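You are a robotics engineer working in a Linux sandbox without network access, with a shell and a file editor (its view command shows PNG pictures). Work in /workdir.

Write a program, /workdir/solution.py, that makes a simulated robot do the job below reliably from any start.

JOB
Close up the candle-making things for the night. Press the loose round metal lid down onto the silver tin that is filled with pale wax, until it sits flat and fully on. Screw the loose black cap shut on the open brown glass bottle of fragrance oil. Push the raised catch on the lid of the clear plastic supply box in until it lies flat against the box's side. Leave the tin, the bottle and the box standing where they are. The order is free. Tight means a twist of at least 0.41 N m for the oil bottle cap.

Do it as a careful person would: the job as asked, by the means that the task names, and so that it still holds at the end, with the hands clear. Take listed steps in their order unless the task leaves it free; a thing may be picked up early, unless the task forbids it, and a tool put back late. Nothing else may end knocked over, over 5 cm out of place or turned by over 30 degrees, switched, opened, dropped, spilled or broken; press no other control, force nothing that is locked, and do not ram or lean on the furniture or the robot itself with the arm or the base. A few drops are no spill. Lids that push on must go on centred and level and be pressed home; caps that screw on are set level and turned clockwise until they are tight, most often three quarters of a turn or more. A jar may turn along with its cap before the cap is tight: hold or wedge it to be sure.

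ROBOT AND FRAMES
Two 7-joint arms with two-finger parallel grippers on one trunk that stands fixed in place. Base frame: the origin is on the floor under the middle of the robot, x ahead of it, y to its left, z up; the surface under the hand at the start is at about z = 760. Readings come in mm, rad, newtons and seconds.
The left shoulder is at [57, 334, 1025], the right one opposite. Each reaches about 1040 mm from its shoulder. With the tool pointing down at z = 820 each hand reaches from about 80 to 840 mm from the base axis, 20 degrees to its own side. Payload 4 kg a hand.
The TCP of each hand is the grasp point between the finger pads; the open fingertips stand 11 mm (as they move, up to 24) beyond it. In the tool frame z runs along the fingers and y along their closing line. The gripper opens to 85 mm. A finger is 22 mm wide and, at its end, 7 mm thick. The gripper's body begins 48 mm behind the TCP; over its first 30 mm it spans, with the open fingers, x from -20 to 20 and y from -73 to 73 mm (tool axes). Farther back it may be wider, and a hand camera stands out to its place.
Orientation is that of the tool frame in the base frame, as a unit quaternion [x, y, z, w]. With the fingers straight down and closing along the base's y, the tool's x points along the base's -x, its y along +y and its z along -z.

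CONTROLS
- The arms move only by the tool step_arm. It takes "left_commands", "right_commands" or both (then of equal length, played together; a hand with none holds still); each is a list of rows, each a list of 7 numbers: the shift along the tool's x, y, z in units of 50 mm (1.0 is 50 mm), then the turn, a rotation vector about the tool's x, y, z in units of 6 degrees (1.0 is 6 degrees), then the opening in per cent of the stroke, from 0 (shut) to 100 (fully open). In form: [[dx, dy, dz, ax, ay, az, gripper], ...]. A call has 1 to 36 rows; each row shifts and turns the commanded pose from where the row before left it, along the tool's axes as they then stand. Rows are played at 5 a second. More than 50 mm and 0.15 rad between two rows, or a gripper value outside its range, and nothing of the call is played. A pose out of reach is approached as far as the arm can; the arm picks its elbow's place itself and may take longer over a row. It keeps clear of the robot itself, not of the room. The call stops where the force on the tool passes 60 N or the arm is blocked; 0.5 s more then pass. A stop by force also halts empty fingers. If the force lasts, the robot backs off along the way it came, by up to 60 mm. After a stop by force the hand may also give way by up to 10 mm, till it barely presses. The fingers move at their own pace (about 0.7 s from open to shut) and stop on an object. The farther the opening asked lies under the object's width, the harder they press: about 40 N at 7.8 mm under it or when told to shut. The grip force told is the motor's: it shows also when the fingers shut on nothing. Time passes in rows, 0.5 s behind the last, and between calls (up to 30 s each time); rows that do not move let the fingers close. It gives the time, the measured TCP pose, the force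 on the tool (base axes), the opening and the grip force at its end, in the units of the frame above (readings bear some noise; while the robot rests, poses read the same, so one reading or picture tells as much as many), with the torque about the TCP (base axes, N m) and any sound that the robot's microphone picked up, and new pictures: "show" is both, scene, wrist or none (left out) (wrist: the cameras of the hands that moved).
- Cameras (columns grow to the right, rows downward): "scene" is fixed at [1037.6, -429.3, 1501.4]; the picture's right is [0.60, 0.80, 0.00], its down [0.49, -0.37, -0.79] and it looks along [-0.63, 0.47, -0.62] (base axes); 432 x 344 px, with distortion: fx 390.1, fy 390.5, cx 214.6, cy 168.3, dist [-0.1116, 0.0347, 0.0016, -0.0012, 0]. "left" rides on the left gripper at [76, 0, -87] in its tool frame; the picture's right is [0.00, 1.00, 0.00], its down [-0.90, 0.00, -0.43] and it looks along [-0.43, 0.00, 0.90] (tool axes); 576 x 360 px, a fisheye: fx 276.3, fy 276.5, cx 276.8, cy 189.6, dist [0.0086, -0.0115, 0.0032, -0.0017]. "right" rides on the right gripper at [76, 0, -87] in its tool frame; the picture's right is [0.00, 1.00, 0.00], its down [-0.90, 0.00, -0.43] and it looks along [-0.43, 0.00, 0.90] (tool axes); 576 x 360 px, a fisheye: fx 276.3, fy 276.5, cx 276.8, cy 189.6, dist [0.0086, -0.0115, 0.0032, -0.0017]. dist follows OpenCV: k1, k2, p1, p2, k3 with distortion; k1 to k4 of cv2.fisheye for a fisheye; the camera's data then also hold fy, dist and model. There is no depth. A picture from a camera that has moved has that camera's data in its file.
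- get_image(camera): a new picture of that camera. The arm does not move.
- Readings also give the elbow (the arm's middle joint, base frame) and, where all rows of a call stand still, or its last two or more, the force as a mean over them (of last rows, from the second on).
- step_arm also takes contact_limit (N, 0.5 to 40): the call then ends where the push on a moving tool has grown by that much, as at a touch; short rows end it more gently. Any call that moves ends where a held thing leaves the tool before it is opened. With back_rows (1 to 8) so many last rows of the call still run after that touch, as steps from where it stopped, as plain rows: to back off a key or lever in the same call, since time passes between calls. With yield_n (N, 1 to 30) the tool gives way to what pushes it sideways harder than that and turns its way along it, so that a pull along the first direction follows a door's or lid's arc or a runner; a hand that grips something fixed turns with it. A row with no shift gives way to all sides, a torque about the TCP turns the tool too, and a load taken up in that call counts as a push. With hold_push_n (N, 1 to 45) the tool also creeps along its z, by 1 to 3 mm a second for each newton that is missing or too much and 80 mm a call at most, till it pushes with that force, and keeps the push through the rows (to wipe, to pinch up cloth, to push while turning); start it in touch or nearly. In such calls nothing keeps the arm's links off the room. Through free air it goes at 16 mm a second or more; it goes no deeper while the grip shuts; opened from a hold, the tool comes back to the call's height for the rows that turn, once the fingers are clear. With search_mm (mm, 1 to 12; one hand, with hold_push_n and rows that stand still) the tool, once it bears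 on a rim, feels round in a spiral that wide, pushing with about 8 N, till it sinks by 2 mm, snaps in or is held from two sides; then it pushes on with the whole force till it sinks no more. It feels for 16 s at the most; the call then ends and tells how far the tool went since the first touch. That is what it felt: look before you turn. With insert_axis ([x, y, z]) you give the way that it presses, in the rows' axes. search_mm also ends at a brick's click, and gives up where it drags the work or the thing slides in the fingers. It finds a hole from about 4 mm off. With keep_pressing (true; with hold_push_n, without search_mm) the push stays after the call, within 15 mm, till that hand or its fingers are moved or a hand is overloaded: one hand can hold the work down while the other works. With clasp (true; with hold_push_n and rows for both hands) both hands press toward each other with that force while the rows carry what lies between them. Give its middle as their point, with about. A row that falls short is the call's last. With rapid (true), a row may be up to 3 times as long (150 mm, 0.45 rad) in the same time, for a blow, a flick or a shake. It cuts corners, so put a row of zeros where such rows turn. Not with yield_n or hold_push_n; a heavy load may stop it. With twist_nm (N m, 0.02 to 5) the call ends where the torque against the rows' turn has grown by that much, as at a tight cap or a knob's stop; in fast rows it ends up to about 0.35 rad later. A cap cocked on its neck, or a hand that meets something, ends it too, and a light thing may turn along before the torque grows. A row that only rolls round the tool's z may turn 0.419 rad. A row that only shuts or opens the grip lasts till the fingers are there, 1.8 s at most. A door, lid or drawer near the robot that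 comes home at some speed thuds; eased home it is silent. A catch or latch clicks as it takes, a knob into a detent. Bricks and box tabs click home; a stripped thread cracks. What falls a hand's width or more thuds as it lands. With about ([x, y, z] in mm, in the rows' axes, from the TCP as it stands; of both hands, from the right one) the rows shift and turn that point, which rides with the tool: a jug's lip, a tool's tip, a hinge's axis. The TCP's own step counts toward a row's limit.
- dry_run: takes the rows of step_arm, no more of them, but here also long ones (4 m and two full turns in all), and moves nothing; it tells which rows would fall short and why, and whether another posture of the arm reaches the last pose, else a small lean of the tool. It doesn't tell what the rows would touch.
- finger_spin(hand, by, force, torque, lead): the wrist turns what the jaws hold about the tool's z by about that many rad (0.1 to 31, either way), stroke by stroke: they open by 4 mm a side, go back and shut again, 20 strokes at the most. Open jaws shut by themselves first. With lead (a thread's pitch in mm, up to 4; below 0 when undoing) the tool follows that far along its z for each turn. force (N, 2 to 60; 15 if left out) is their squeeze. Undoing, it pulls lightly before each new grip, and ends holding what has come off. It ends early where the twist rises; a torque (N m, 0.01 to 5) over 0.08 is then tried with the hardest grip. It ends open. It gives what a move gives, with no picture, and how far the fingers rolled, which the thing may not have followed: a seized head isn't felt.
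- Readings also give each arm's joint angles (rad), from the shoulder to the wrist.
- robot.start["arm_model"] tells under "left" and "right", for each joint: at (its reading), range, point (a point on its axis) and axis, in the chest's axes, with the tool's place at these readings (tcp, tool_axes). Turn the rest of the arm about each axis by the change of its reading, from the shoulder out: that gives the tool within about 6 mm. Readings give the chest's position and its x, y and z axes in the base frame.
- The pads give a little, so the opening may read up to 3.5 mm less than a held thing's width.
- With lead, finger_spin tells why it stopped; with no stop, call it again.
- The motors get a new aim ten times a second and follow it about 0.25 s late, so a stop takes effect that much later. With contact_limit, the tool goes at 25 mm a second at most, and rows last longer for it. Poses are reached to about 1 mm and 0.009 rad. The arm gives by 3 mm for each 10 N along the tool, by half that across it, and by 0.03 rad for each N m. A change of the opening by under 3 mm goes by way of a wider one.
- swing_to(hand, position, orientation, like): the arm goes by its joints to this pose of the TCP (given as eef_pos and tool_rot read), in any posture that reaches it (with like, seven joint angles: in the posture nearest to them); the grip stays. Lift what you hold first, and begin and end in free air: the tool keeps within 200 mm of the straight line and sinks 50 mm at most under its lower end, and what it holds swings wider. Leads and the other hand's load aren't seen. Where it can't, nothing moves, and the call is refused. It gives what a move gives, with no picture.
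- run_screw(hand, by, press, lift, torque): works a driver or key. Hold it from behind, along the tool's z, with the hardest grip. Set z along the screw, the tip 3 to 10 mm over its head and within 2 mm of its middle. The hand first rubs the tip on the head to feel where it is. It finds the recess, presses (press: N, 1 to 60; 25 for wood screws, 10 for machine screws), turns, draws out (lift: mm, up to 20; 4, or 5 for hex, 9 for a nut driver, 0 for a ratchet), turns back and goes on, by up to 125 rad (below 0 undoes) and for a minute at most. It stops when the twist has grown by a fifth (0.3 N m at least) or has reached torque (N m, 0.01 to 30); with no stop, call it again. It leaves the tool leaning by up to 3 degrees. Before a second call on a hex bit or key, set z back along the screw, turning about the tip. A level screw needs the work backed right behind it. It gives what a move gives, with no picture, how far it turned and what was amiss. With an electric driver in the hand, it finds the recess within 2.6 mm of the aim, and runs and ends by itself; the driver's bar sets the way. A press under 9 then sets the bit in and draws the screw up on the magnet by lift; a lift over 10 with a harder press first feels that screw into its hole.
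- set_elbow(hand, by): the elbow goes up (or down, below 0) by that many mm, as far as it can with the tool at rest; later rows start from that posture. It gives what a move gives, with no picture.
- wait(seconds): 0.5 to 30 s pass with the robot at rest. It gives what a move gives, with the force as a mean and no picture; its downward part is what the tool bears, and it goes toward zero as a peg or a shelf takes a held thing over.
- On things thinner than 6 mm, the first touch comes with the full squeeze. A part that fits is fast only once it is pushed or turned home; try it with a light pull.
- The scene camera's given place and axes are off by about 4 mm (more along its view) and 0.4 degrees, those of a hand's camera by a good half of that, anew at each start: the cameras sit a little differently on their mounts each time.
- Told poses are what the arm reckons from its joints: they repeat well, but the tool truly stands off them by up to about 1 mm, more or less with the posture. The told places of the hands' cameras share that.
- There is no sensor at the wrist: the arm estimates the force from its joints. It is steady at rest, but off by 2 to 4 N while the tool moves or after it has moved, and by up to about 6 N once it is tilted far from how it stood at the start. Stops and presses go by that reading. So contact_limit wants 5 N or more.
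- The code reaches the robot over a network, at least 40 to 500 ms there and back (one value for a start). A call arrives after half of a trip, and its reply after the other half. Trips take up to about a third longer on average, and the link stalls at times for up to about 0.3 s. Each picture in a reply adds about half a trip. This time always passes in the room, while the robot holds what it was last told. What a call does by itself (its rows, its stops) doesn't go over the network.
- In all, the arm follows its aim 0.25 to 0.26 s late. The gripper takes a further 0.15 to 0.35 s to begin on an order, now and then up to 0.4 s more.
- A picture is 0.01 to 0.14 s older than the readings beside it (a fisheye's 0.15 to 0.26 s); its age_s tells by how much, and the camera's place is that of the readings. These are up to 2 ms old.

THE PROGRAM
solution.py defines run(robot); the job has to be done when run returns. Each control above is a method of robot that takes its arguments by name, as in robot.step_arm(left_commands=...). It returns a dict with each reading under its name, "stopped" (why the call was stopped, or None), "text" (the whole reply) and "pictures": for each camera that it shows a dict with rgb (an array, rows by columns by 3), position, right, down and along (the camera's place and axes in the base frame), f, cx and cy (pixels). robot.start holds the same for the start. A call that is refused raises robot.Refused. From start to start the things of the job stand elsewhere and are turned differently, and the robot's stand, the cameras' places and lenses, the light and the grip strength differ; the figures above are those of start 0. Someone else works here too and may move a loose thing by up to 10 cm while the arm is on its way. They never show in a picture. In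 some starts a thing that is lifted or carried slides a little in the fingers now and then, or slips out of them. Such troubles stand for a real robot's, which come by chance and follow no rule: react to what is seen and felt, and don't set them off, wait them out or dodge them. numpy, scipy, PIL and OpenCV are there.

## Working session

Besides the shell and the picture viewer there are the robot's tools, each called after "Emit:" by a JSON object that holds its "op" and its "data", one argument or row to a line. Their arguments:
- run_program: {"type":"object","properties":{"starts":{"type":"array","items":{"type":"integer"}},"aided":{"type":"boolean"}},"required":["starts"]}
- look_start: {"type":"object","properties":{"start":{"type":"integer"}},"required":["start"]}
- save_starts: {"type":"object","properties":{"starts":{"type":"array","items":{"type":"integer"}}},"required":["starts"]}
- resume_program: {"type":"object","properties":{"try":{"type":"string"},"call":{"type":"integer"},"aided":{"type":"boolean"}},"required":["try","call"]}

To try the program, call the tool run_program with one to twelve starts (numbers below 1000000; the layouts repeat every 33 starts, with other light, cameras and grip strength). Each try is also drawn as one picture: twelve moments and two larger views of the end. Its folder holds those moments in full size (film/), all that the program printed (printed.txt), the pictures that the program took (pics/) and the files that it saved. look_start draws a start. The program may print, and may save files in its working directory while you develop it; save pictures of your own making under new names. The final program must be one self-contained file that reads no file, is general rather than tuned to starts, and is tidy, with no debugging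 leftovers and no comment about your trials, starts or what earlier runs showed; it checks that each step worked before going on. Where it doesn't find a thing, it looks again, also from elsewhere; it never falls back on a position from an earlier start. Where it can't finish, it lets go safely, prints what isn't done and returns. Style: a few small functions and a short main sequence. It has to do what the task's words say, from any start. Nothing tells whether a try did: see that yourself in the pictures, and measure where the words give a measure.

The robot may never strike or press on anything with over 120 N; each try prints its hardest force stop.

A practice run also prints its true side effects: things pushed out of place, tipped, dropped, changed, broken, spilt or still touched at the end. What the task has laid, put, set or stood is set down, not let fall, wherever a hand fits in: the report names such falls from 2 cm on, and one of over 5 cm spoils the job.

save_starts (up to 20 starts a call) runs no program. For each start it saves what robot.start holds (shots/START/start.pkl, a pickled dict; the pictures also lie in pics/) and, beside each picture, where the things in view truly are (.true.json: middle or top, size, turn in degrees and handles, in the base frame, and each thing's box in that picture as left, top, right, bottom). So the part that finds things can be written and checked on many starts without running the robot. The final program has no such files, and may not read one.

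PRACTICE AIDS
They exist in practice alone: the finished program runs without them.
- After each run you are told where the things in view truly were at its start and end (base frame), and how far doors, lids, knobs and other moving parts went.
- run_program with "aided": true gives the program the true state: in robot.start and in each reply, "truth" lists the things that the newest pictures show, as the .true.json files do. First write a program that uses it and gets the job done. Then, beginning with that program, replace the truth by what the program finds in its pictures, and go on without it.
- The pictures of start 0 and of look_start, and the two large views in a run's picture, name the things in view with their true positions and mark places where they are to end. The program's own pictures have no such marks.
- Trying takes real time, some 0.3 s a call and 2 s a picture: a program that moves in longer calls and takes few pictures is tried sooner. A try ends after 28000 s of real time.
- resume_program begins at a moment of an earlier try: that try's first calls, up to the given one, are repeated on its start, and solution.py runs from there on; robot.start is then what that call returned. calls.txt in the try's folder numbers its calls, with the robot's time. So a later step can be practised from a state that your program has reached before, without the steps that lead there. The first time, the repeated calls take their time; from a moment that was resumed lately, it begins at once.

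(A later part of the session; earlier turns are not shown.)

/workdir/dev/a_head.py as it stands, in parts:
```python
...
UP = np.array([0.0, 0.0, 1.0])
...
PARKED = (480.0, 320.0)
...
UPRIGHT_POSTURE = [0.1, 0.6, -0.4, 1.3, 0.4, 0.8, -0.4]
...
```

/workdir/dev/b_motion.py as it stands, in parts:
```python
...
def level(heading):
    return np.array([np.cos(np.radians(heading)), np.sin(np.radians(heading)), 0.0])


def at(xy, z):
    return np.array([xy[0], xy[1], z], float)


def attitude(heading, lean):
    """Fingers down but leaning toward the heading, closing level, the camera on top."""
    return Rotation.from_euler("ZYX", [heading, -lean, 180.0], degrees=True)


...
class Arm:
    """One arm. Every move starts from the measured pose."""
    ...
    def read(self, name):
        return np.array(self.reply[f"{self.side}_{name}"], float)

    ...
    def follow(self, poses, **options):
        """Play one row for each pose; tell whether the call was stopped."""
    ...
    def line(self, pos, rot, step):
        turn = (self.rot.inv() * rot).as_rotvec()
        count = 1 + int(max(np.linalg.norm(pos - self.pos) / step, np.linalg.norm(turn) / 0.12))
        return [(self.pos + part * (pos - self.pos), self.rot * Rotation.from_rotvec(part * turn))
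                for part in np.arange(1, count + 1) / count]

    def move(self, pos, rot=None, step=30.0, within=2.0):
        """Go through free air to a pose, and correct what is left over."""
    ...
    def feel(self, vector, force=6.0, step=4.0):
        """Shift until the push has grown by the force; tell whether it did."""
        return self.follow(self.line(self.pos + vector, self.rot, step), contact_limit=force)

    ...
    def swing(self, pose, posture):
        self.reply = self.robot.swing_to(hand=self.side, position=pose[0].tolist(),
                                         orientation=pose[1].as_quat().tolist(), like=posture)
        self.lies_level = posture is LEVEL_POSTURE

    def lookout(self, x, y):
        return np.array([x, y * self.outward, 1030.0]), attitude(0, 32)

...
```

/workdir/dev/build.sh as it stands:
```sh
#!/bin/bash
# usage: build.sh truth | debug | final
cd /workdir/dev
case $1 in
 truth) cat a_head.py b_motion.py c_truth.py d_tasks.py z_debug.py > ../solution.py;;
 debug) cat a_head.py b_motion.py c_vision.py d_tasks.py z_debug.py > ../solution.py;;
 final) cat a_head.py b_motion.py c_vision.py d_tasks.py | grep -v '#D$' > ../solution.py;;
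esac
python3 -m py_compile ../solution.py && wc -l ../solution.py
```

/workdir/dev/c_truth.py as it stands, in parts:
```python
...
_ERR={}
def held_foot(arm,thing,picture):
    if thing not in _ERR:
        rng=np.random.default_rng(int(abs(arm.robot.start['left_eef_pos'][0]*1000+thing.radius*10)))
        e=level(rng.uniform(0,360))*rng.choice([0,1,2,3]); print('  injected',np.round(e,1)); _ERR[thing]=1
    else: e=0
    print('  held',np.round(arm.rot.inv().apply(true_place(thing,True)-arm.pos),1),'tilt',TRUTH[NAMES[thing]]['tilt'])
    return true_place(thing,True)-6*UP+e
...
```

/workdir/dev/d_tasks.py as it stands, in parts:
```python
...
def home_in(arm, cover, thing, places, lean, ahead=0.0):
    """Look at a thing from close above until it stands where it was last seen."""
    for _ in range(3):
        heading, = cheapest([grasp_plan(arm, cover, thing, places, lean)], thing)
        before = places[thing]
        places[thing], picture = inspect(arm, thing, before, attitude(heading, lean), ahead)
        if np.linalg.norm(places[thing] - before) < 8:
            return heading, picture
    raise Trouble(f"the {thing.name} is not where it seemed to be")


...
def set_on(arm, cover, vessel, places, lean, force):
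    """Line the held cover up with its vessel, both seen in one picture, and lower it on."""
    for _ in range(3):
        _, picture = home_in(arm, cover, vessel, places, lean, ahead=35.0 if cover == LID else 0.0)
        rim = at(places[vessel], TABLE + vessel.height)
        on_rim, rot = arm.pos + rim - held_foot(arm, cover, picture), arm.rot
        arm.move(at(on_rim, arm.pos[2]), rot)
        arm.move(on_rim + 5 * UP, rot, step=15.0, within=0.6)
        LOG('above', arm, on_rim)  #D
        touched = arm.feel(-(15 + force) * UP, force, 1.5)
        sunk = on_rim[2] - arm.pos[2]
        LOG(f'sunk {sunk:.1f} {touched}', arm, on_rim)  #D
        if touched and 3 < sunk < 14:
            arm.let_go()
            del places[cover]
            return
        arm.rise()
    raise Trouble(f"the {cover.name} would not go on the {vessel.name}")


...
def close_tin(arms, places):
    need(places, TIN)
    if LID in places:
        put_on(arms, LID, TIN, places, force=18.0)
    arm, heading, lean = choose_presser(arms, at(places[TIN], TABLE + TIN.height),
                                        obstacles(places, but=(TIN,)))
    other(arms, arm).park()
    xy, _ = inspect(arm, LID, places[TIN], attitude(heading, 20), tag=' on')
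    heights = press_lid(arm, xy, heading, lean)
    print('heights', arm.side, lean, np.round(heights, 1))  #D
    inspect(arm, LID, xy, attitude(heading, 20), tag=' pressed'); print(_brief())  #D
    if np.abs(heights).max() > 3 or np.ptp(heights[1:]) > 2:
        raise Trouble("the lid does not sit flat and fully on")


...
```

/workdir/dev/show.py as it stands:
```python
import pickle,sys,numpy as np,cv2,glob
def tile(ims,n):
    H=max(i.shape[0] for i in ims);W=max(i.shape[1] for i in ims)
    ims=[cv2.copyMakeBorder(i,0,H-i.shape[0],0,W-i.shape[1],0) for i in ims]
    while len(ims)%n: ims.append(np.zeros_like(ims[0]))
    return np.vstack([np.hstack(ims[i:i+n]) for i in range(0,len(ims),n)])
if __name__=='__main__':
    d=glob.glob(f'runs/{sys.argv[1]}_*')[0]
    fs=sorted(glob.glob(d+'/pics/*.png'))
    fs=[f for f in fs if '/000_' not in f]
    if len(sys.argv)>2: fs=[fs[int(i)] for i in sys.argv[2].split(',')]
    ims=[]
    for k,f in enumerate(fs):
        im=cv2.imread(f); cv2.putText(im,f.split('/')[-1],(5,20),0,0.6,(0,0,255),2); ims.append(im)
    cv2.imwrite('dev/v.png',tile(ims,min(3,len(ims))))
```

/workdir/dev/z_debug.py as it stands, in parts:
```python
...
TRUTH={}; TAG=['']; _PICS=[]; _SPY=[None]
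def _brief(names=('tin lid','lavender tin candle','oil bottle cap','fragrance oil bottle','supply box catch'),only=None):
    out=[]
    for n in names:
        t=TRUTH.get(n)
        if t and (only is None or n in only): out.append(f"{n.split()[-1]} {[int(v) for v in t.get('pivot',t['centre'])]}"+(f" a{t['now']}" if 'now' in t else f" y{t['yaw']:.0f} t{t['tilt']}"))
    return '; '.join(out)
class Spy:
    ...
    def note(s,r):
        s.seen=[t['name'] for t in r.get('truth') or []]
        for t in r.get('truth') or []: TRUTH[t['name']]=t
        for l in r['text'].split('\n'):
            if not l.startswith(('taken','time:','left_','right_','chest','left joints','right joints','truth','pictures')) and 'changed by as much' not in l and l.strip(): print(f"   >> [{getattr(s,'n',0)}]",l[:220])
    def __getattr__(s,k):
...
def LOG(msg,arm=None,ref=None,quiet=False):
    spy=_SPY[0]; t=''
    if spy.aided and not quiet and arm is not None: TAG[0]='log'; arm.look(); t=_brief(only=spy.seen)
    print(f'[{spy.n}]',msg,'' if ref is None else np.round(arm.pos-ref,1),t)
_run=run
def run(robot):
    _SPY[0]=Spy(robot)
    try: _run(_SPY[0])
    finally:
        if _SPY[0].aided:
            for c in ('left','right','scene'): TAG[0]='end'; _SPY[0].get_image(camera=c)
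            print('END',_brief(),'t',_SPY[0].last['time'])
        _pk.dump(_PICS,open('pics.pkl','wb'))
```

```bash
cd /workdir; for s in 0 1; do ls -la --time-style=full-iso runs/012_start$s | head -12; ls --time-style=full-iso -l runs/012_start$s/pics | sed -n '2p;$p'; head -c 1500 runs/012_start$s/printed.txt | sed 's/; candle.*//' ; done
```

```text
total 15132
drwxr-xr-x  4 agent agent     4096 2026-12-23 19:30:54.329234474 +0000 .
drwxr-xr-x 13 agent agent     4096 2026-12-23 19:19:34.481205799 +0000 ..
-rw-r--r--  1 agent agent     4780 1970-01-01 00:00:00.000000000 +0000 calls.txt
drwxr-xr-x  2 agent agent     4096 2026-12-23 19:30:54.309234473 +0000 film
-rw-r--r--  1 agent agent  1630314 1970-01-01 00:00:00.000000000 +0000 film.png
drwxr-xr-x  2 agent agent     4096 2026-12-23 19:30:23.094927815 +0000 pics
-rw-r--r--  1 agent agent 13802989 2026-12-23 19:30:23.109233157 +0000 pics.pkl
-rw-r--r--  1 agent agent     3431 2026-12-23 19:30:23.101233157 +0000 printed.txt
-rw-r--r--  1 agent agent    27038 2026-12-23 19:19:34.486951595 +0000 solution.py
-rw-r--r-- 1 agent agent    271 1970-01-01 00:00:00.000000000 +0000 000_left.json
-rw-r--r-- 1 agent agent 239172 1970-01-01 00:00:00.000000000 +0000 272_scene.png
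survey lid [580, 200, 766] y-90 t0
tin lid by left 20
[17] gripped [ 0.4 -0.6  0.3] lid [580, 199, 766] y-90 t0
  injected [ 0. -0.  0.]
  held [-3.5 -0.1 13.1] tilt 0
[25] above [-0.2 -0.4  5. ] lid [672, 145, 809] y-92 t1
   >> [26] heard: snap
[27] sunk 5.8 True [ 0.5 -0.4 -5.8] lid [672, 145, 801] y-92 t0
[30] laid  lid [671, 145, 800] y-92 t0
heights left 8 [-0.8 -0.9 -0.9 -0.8 -0.6]
lid [674, 144, 800] y-92 t0
survey lid [674, 144, 800] y-92 t0
bottle cap by left 20
[73] gripped [-0.2  0.2  0.3] lid [674, 144, 800] y-92 t0
  injtotal 17980
drwxr-xr-x  4 agent agent     4096 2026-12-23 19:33:04.841239979 +0000 .
drwxr-xr-x 13 agent agent     4096 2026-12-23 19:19:34.481205799 +0000 ..
-rw-r--r--  1 agent agent     5334 1970-01-01 00:00:00.000000000 +0000 calls.txt
drwxr-xr-x  2 agent agent     4096 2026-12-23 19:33:04.817239978 +0000 film
-rw-r--r--  1 agent agent  1597175 1970-01-01 00:00:00.000000000 +0000 film.png
drwxr-xr-x  2 agent agent     4096 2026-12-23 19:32:28.365690625 +0000 pics
-rw-r--r--  1 agent agent 16751742 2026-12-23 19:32:28.385238441 +0000 pics.pkl
-rw-r--r--  1 agent agent     4329 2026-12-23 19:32:28.373238441 +0000 printed.txt
-rw-r--r--  1 agent agent    27038 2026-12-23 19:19:33.601965802 +0000 solution.py
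-rw-r--r-- 1 agent agent    269 1970-01-01 00:00:00.000000000 +0000 000_left.json
-rw-r--r-- 1 agent agent 281499 1970-01-01 00:00:00.000000000 +0000 300_scene.png
survey lid [680, 200, 766] y-90 t0
tin lid by left 20
[19] gripped [-0.6  0.   0.1] lid [680, 200, 766] y-89 t0
  injected [0. 0. 0.]
  held [-2.5  1.1 13.5] tilt 1
[28] above [0.1 1.  6. ] lid [782, 229, 816] y-86 t0
[30] sunk 1.5 True [ 1.   0.9 -1.5] lid [783, 229, 810] y-85 t3
  held [-2.6  0.5 12.1] tilt 3
[38] above [ 0.2 -0.1  4.8] lid [782, 227, 815] y-85 t3
   >> [39] heard: snap
[40] sunk 10.3 True [  1.6   0.6 -10.3] lid [783, 227, 801] y-84 t2
[43] laid  lid [781, 227, 800] y-84 t0
heights left 14 [-2.1 -2.1 -1.9 -2.1 -2. ]
lid [784, 227, 800] y-84 t0
```

View /workdir/runs/012_start1/film.png

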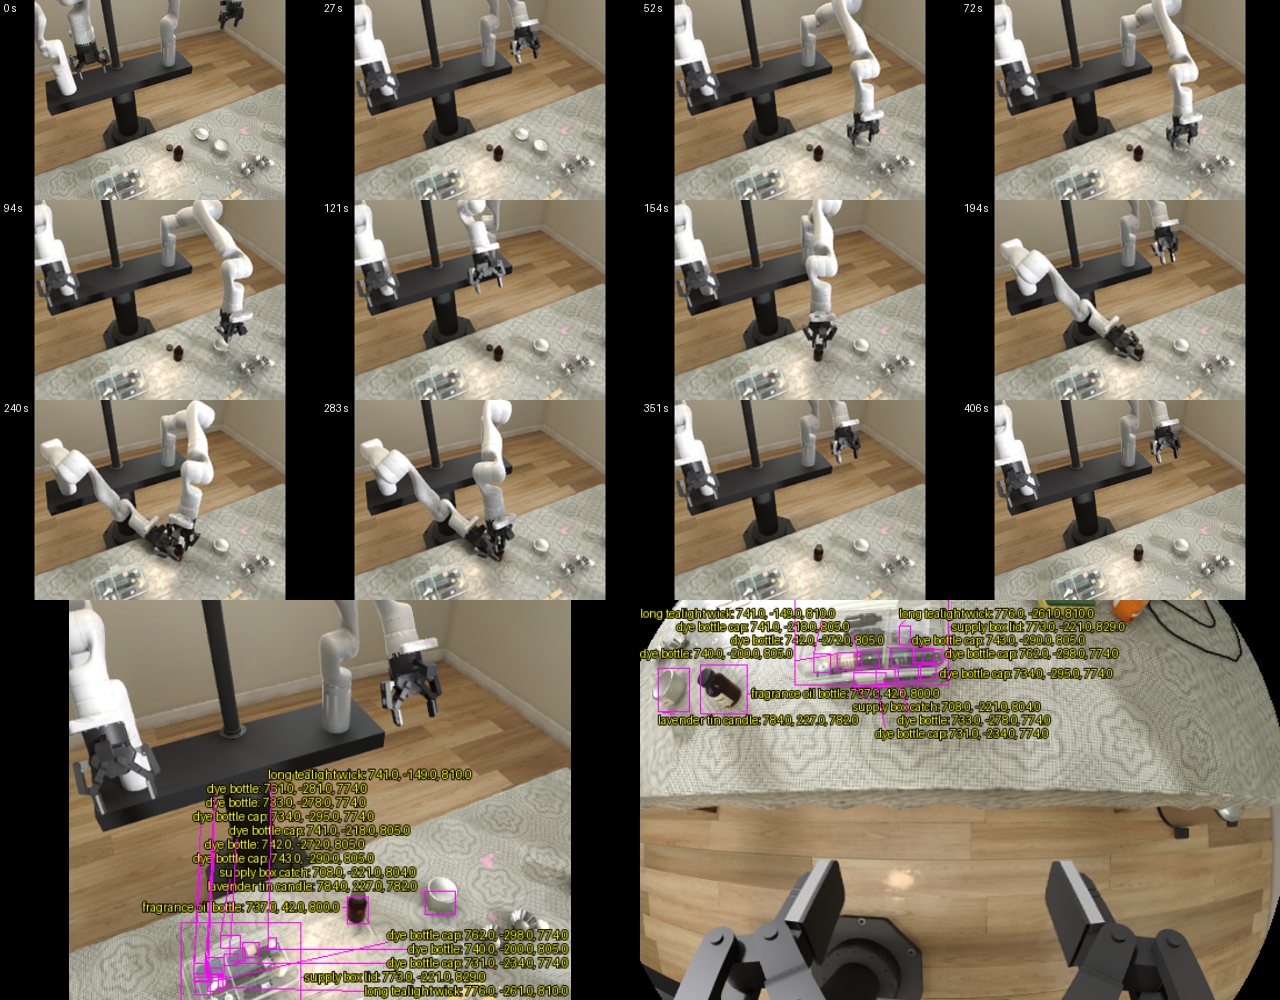

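```bash
cd /workdir; cat > dev/e6.py <<'EOF'
def run(robot):
    arm=Arm(robot,'left'); arm.swing(arm.lookout(*PARKED),UPRIGHT_POSTURE)
    for xy,h in (((782,227),-8),((620,100),-25),((760,-20),-30)):
        rot=attitude(h,20); goal=at(xy,830)
        for mode in range(3):
            arm.move(goal+45*UP-90*level(h),rot,within=5.)
            out=[]
            arm.follow(arm.line(goal+45*UP,rot,30.)); out.append(arm.pos-goal-45*UP)
            p=arm.line(goal,rot,15.); arm.follow(p+p[-1:]); out.append(arm.pos-goal)
            for k in range(4):
                if mode==0: arm.follow([(goal,rot)]*2)
                elif mode==1: arm.follow([(arm.pos,arm.rot)]*3)
                else: arm.follow([(goal+4*UP,rot),(goal+4*UP,rot),(goal+2*UP,rot),(goal,rot),(goal,rot)])
                out.append(arm.pos-goal)
            a=np.degrees((arm.rot.inv()*rot).as_rotvec())
            arm.feel(-6*UP,18.,1.5); out.append(arm.pos-goal)
            print(mode,' '.join('%.1f,%.1f,%.1f'%tuple(o) for o in out),'|',a.round(2))
EOF
cat dev/a_head.py dev/b_motion.py dev/e6.py > solution.py
```

```text
(no output)
```

Emit:
{"op": "run_program", "data": {
  "starts": [1],
  "aided": true
}}

```text
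start 1: the program ran to its end; ended at 117 s after 73 calls; force stops 0; side effects: none; picture: runs/013_start1/film.png
truly, at the start (base frame, mm): lavender tin candle middle [782.0, 227.0, 782.0], turned -119.0 degrees; fragrance oil bottle middle [737.0, 42.0, 800.0], turned -115.0 degrees; supply box catch middle [698.0, -220.0, 813.0], turned to 80.0 degrees (shut 0.0, open 80.0); dye bottle middle [737.0, -200.0, 805.0], turned -178.0 degrees; dye bottle cap middle [737.0, -217.0, 805.0], turned -178.0 degrees; long tealight wick middle [738.0, -148.0, 810.0], turned -90.0 degrees; dye bottle middle [738.0, -272.0, 805.0], turned -176.0 degrees; supply box lid middle [769.0, -220.0, 829.0], turned to -0.0 degrees (shut 0.0, open 115.0); dye bottle cap middle [739.0, -289.0, 805.0], turned -176.0 degrees; dye bottle middle [727.0, -216.0, 774.0], turned -178.0 degrees; dye bottle cap middle [727.0, -233.0, 774.0], turned -178.0 degrees; dye bottle cap middle [734.0, -172.0, 774.0], turned 172.0 degrees; dye bottle middle [729.0, -277.0, 774.0], turned 3.0 degrees; dye bottle middle [737.0, -155.0, 774.0], turned 172.0 degrees; dye bottle cap middle [730.0, -294.0, 774.0], turned 3.0 degrees; dye bottle middle [779.0, -181.0, 805.0], turned 12.0 degrees
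truly, at the end (base frame, mm): lavender tin candle middle [782.0, 227.0, 782.0], turned -119.0 degrees; fragrance oil bottle middle [739.0, 42.0, 800.0], turned -115.0 degrees; supply box catch middle [698.0, -220.0, 813.0], turned to 80.0 degrees (shut 0.0, open 80.0); oil bottle cap middle [680.0, 30.0, 766.0], turned -90.0 degrees; long tealight wick middle [738.0, -148.0, 810.0], turned -90.0 degrees; dye bottle middle [737.0, -155.0, 774.0], turned 172.0 degrees; beeswax lump middle [775.0, -151.0, 774.0], turned -90.0 degrees; dye bottle middle [779.0, -181.0, 805.0], turned 12.0 degrees; dye bottle cap middle [734.0, -172.0, 774.0], turned 172.0 degrees; dye bottle middle [737.0, -200.0, 805.0], turned -178.0 degrees; dye bottle cap middle [782.0, -198.0, 805.0], turned 12.0 degrees; dye bottle middle [809.0, -199.0, 805.0], turned 0.0 degrees; dye bottle middle [806.0, -202.0, 774.0], turned 180.0 degrees; dye bottle cap middle [737.0, -217.0, 805.0], turned -178.0 degrees; dye bottle middle [727.0, -216.0, 774.0], turned -178.0 degrees; dye bottle cap middle [809.0, -216.0, 805.0], turned 0.0 degrees
truly, parts that move: supply box catch turns from 0 (shut) to 80 (open) degrees: 80 at the start, 80 to 80 on the way, 80 at the end; supply box lid turns from 0 (shut) to 115 (open) degrees: -0 at the start, -0 to -0 on the way, -0 at the end
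0 -0.4,-0.8,-0.1 0.6,1.0,-0.2 0.6,-0.2,0.1 -0.3,0.1,0.6 -0.3,-0.3,-0.6 -0.2,0.0,-0.2 0.0,-0.5,-5.4 | [-0.18 -0.31  0.16]
1 -0.4,-0.9,-0.4 0.0,0.2,0.4 0.1,0.2,0.5 0.1,0.2,0.5 0.1,0.2,0.5 0.1,0.2,0.5 0.0,0.8,-6.5 | [ 0.06 -0.1   0.2 ]
2 -0.2,-1.2,-0.5 0.0,0.7,0.2 0.0,-0.2,-0.2 0.3,0.5,0.2 -0.4,-0.3,-0.4 0.2,0.0,0.3 0.1,0.0,-5.7 | [ 0.39  0.24 -0.19]
0 0.5,-0.5,-0.8 -0.6,-0.4,0.0 -0.1,0.5,0.4 0.2,-0.1,-0.1 0.2,-0.1,-0.1 0.1,-0.1,-0.1 0.2,0.9,-5.9 | [-0.26 -0.1  -0.38]
1 0.0,0.0,-0.4 0.8,-0.1,0.5 0.9,-0.1,0.6 0.9,-0.1,0.6 0.9,-0.1,0.6 0.9,-0.1,0.6 0.8,0.1,-5.9 | [-0.41 -0.44  0.05]
2 0.5,-1.2,0.2 -1.0,0.1,-0.3 1.1,0.1,0.1 -0.2,-0.1,-0.4 -0.4,0.7,0.2 -0.6,-0.5,-0.6 -0.2,-0.6,-6.0 | [-0.46 -0.07  0.06]
0 0.1,-0.4,0.5 -0.4,0.0,-0.3 0.6,0.0,0.2 0.0,0.6,-0.1 -0.1,0.3,0.1 -0.3,-0.7,-0.2 0.1,-0.7,-6.4 | [-0.03 -0.14 -0.03]
1 0.3,-0.2,0.3 0.4,0.6,0.3 0.3,0.4,0.2 0.3,0.4,0.2 0.3,0.4,0.2 0.3,0.4,0.2 0.6,0.3,-6.7 | [0.06 0.2  0.02]
2 0.5,-0.6,-0.2 0.3,0.2,1.0 0.0,-0.3,-0.3 -0.1,1.1,-0.1 0.0,-0.2,-0.3 0.1,0.0,-0.2 0.2,0.0,-6.1 | [-0.1  -0.1  -0.26]
```

```bash
cd /workdir; cat > dev/pk.py <<'EOF'
import pickle,glob,sys,cv2,numpy as np
sys.path.insert(0,'/workdir/dev')
from show import tile
def load(d):
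    P=pickle.load(open(d+'/pics.pkl','rb'))
    for p in P: p['rgb']=cv2.imdecode(p['rgb'],1); p['run']=d
    return P
def sheet(ims,labels,n=3,out='dev/v.png',scale=1.):
    o=[]
    for im,l in zip(ims,labels):
        im=np.ascontiguousarray(im[...,::-1]) if im.ndim==3 else cv2.cvtColor(im,cv2.COLOR_GRAY2BGR)
        if scale!=1: im=cv2.resize(im,None,fx=scale,fy=scale,interpolation=cv2.INTER_AREA if scale<1 else cv2.INTER_CUBIC)
        cv2.putText(im,l,(3,14),0,0.45,(0,0,255),1); o.append(im)
    cv2.imwrite(out,tile(o,min(n,len(o))))
if __name__=='__main__':
    P=load('runs/'+sys.argv[1])
    if len(sys.argv)==2:
        for i,p in enumerate(P): print(i,p['n'],p['cam'],p['tag'])
    else:
        idx=[int(i) for i in sys.argv[2].split(',')]
        sheet([P[i]['rgb'] for i in idx],[f"{i} {P[i]['tag']}" for i in idx],int(sys.argv[3]) if len(sys.argv)>3 else 3)
EOF
python3 dev/pk.py 012_start0 | tr '\n' ';'; python3 dev/pk.py 012_start0 5,6,7,8,9,10; python3 - <<'EOF'
import sys; sys.path.insert(0,'/workdir/dev')
from pk import *
P=load('/workdir/runs/012_start0')
for i in (5,6,7,8): print(P[i]['tcp'],P[i]['opening'],P[i]['truth']['tin lid'],P[i]['seen'][:5])
print({k:v for k,v in P[5].items() if k not in('rgb','truth','seen')})
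EOF
```

```text
0 4 left survey;1 6 left survey;2 8 right survey;3 10 right survey;4 12 left inspect tin lid;5 17 left log;6 20 left inspect lavender tin candle held;7 25 left log;8 27 left log;9 30 left log;10 32 left inspect tin lid on;11 54 left inspect tin lid pressed;12 58 left survey;13 60 left survey;14 62 right survey;15 64 right survey;16 66 left inspect oil bottle cap;17 73 left log;18 76 left inspect fragrance oil bottle held;19 80 left log;20 82 left log;21 86 left log;22 90 right inspect fragrance oil bottle on;23 96 left inspect fragrance oil bottle side;24 184 right log;25 199 left survey;26 201 left survey;27 203 right survey;28 205 right survey;29 207 right inspect supply box catch;30 217 right log;31 229 right inspect supply box catch after;32 232 left end;33 233 right end;34 234 scene end;[579.1, 199.7, 780.3] 68.8 {'name': 'tin lid', 'centre': [580.0, 199.0, 766.0], 'size': [71.0, 71.0, 12.0], 'yaw': -90.0, 'tilt': 0, 'foot_top_z': [760.0, 773.0]} ['lavender tin candle', 'fragrance oil bottle', 'supply box catch', 'tin lid', 'oil bottle cap']
[599.9, 167.3, 885.5] 68.8 {'name': 'tin lid', 'centre': [601.0, 167.0, 872.0], 'size': [71.0, 71.0, 12.0], 'yaw': -93.0, 'tilt': 0, 'foot_top_z': [865.0, 878.0]} ['lavender tin candle', 'fragrance oil bottle', 'supply box catch', 'tin lid', 'oil bottle cap']
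[671.7, 144.9, 828.5] 68.8 {'name': 'tin lid', 'centre': [672.0, 145.0, 809.0], 'size': [71.0, 71.0, 12.0], 'yaw': -92.0, 'tilt': 1, 'foot_top_z': [802.0, 816.0]} ['lavender tin candle', 'fragrance oil bottle', 'supply box catch', 'tin lid', 'tabbed wick']
[672.4, 144.9, 817.7] 68.8 {'name': 'tin lid', 'centre': [672.0, 145.0, 801.0], 'size': [71.0, 71.0, 12.0], 'yaw': -92.0, 'tilt': 0, 'foot_top_z': [794.0, 807.0]} ['lavender tin candle', 'fragrance oil bottle', 'supply box catch', 'tin lid', 'tabbed wick']
{'position': array([618.8, 189.2, 887.9]), 'right': array([-0.2441, -0.9698, -0.0021]), 'down': array([-0.9654,  0.2428,  0.0953]), 'along': array([-0.0919,  0.0253, -0.9955]), 'f': 276.3, 'cx': 276.8, 'cy': 189.6, 'fy': 276.5, 'dist': array([ 0.0086, -0.0115,  0.0032, -0.0017]), 'model': 'fisheye', 'age_s': 0.207, 'cam': 'left', 'tag': 'log', 'n': 17, 'tcp': [579.1, 199.7, 780.3], 'rot': [0.977, -0.122, 0.172, 0.02], 'opening': 68.8, 'run': '/workdir/runs/012_start0'}
```

View /workdir/dev/v.png

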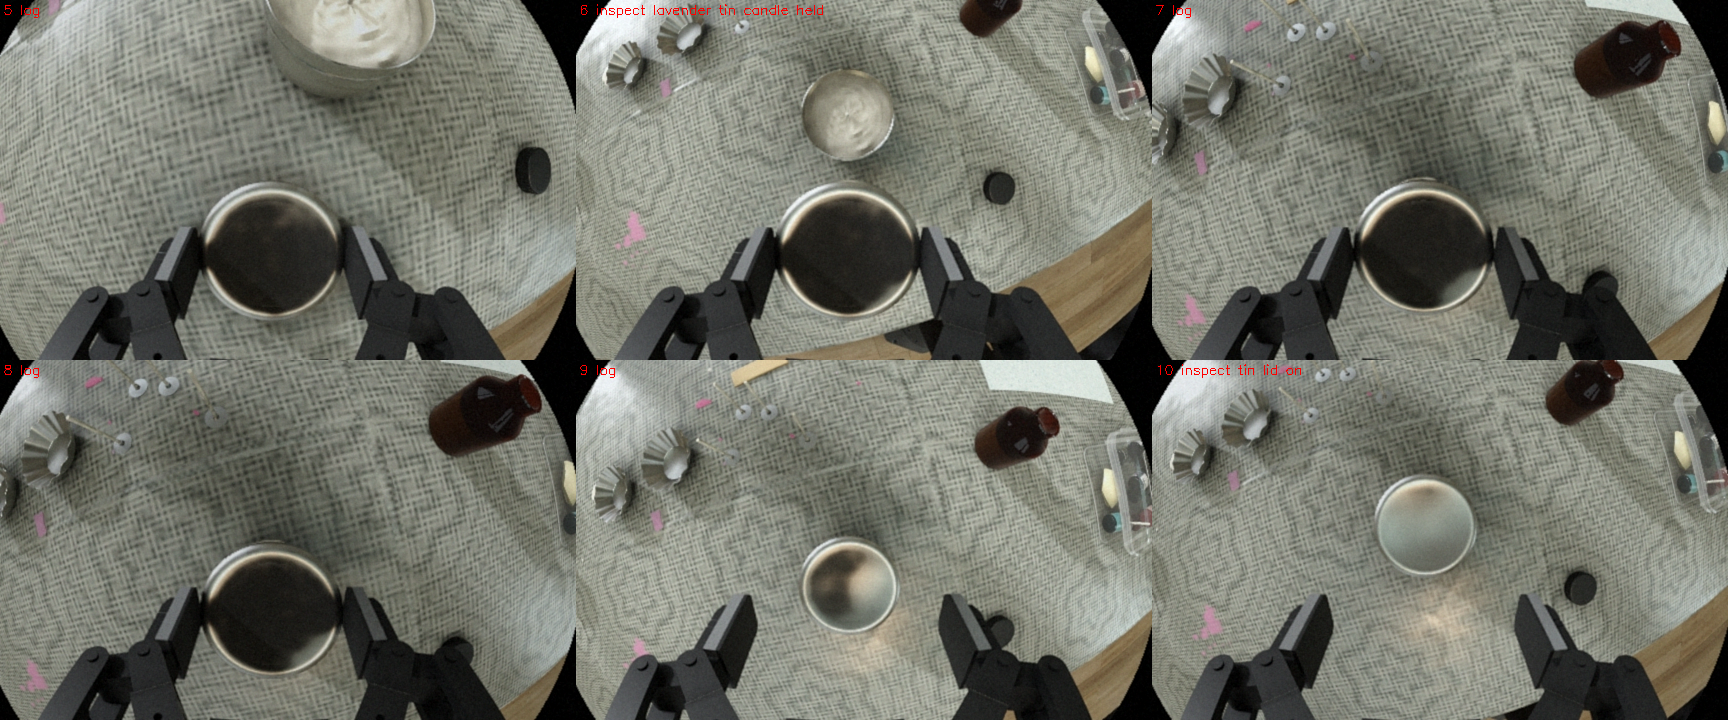

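```bash
cd /workdir; python3 - <<'EOF'
t=open('dev/c_truth.py').read()
i=t.index('_ERR={}'); j=t.index("    print('  held'")
t=t[:i]+"def held_foot(arm,thing,picture):\n"+t[j:].replace('-6*UP+e','-6*UP')
t=t.replace("print(","dlog(")
t=t.replace("if np.linalg.norm((q-place)[:2])>4: dlog('  MOVED',thing,place,q)","if np.linalg.norm((q-place)[:2])>8: print('  MOVED',thing.name,place.round(),q.round())")
open('dev/c_truth.py','w').write(t)
d=open('dev/d_tasks.py').read()
d='\n'.join(l.replace('print(','dlog(') if l.endswith('#D') else l for l in d.split('\n'))
d=d.replace('step=15.0, within=0.6','step=15.0, within=1.0').replace('force=18.0','force=14.0').replace('''on."""
    for _ in range(3):''','''on."""
    for _ in range(5):''')
open('dev/d_tasks.py','w').write(d)
z=open('dev/z_debug.py').read()
z=z.replace('''print(f"   >> [{getattr(s,'n',0)}]",l[:220])''','''dlog(f"   >> [{getattr(s,'n',0)}]",l[:220])''')
z=z.replace("print(f'[{spy.n}]'","dlog(f'[{spy.n}]'")
z=z.replace("def _brief(","""_LOG=[]; _print=print
def dlog(*a): _LOG.append(' '.join(str(x) for x in a))
def print(*a): dlog('!!',*a); _print(*a)
def _brief(""")
z=z.replace("print('END'","dlog('END'").replace("        _pk.dump(","        open('log.txt','w').write('\\n'.join(_LOG)+'\\n')\n        _pk.dump(")
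z=z.replace("for c in ('left','right','scene'): TAG","for c in ('scene',): TAG")
open('dev/z_debug.py','w').write(z)
EOF
dev/build.sh truth
```

```text
621 ../solution.py
```

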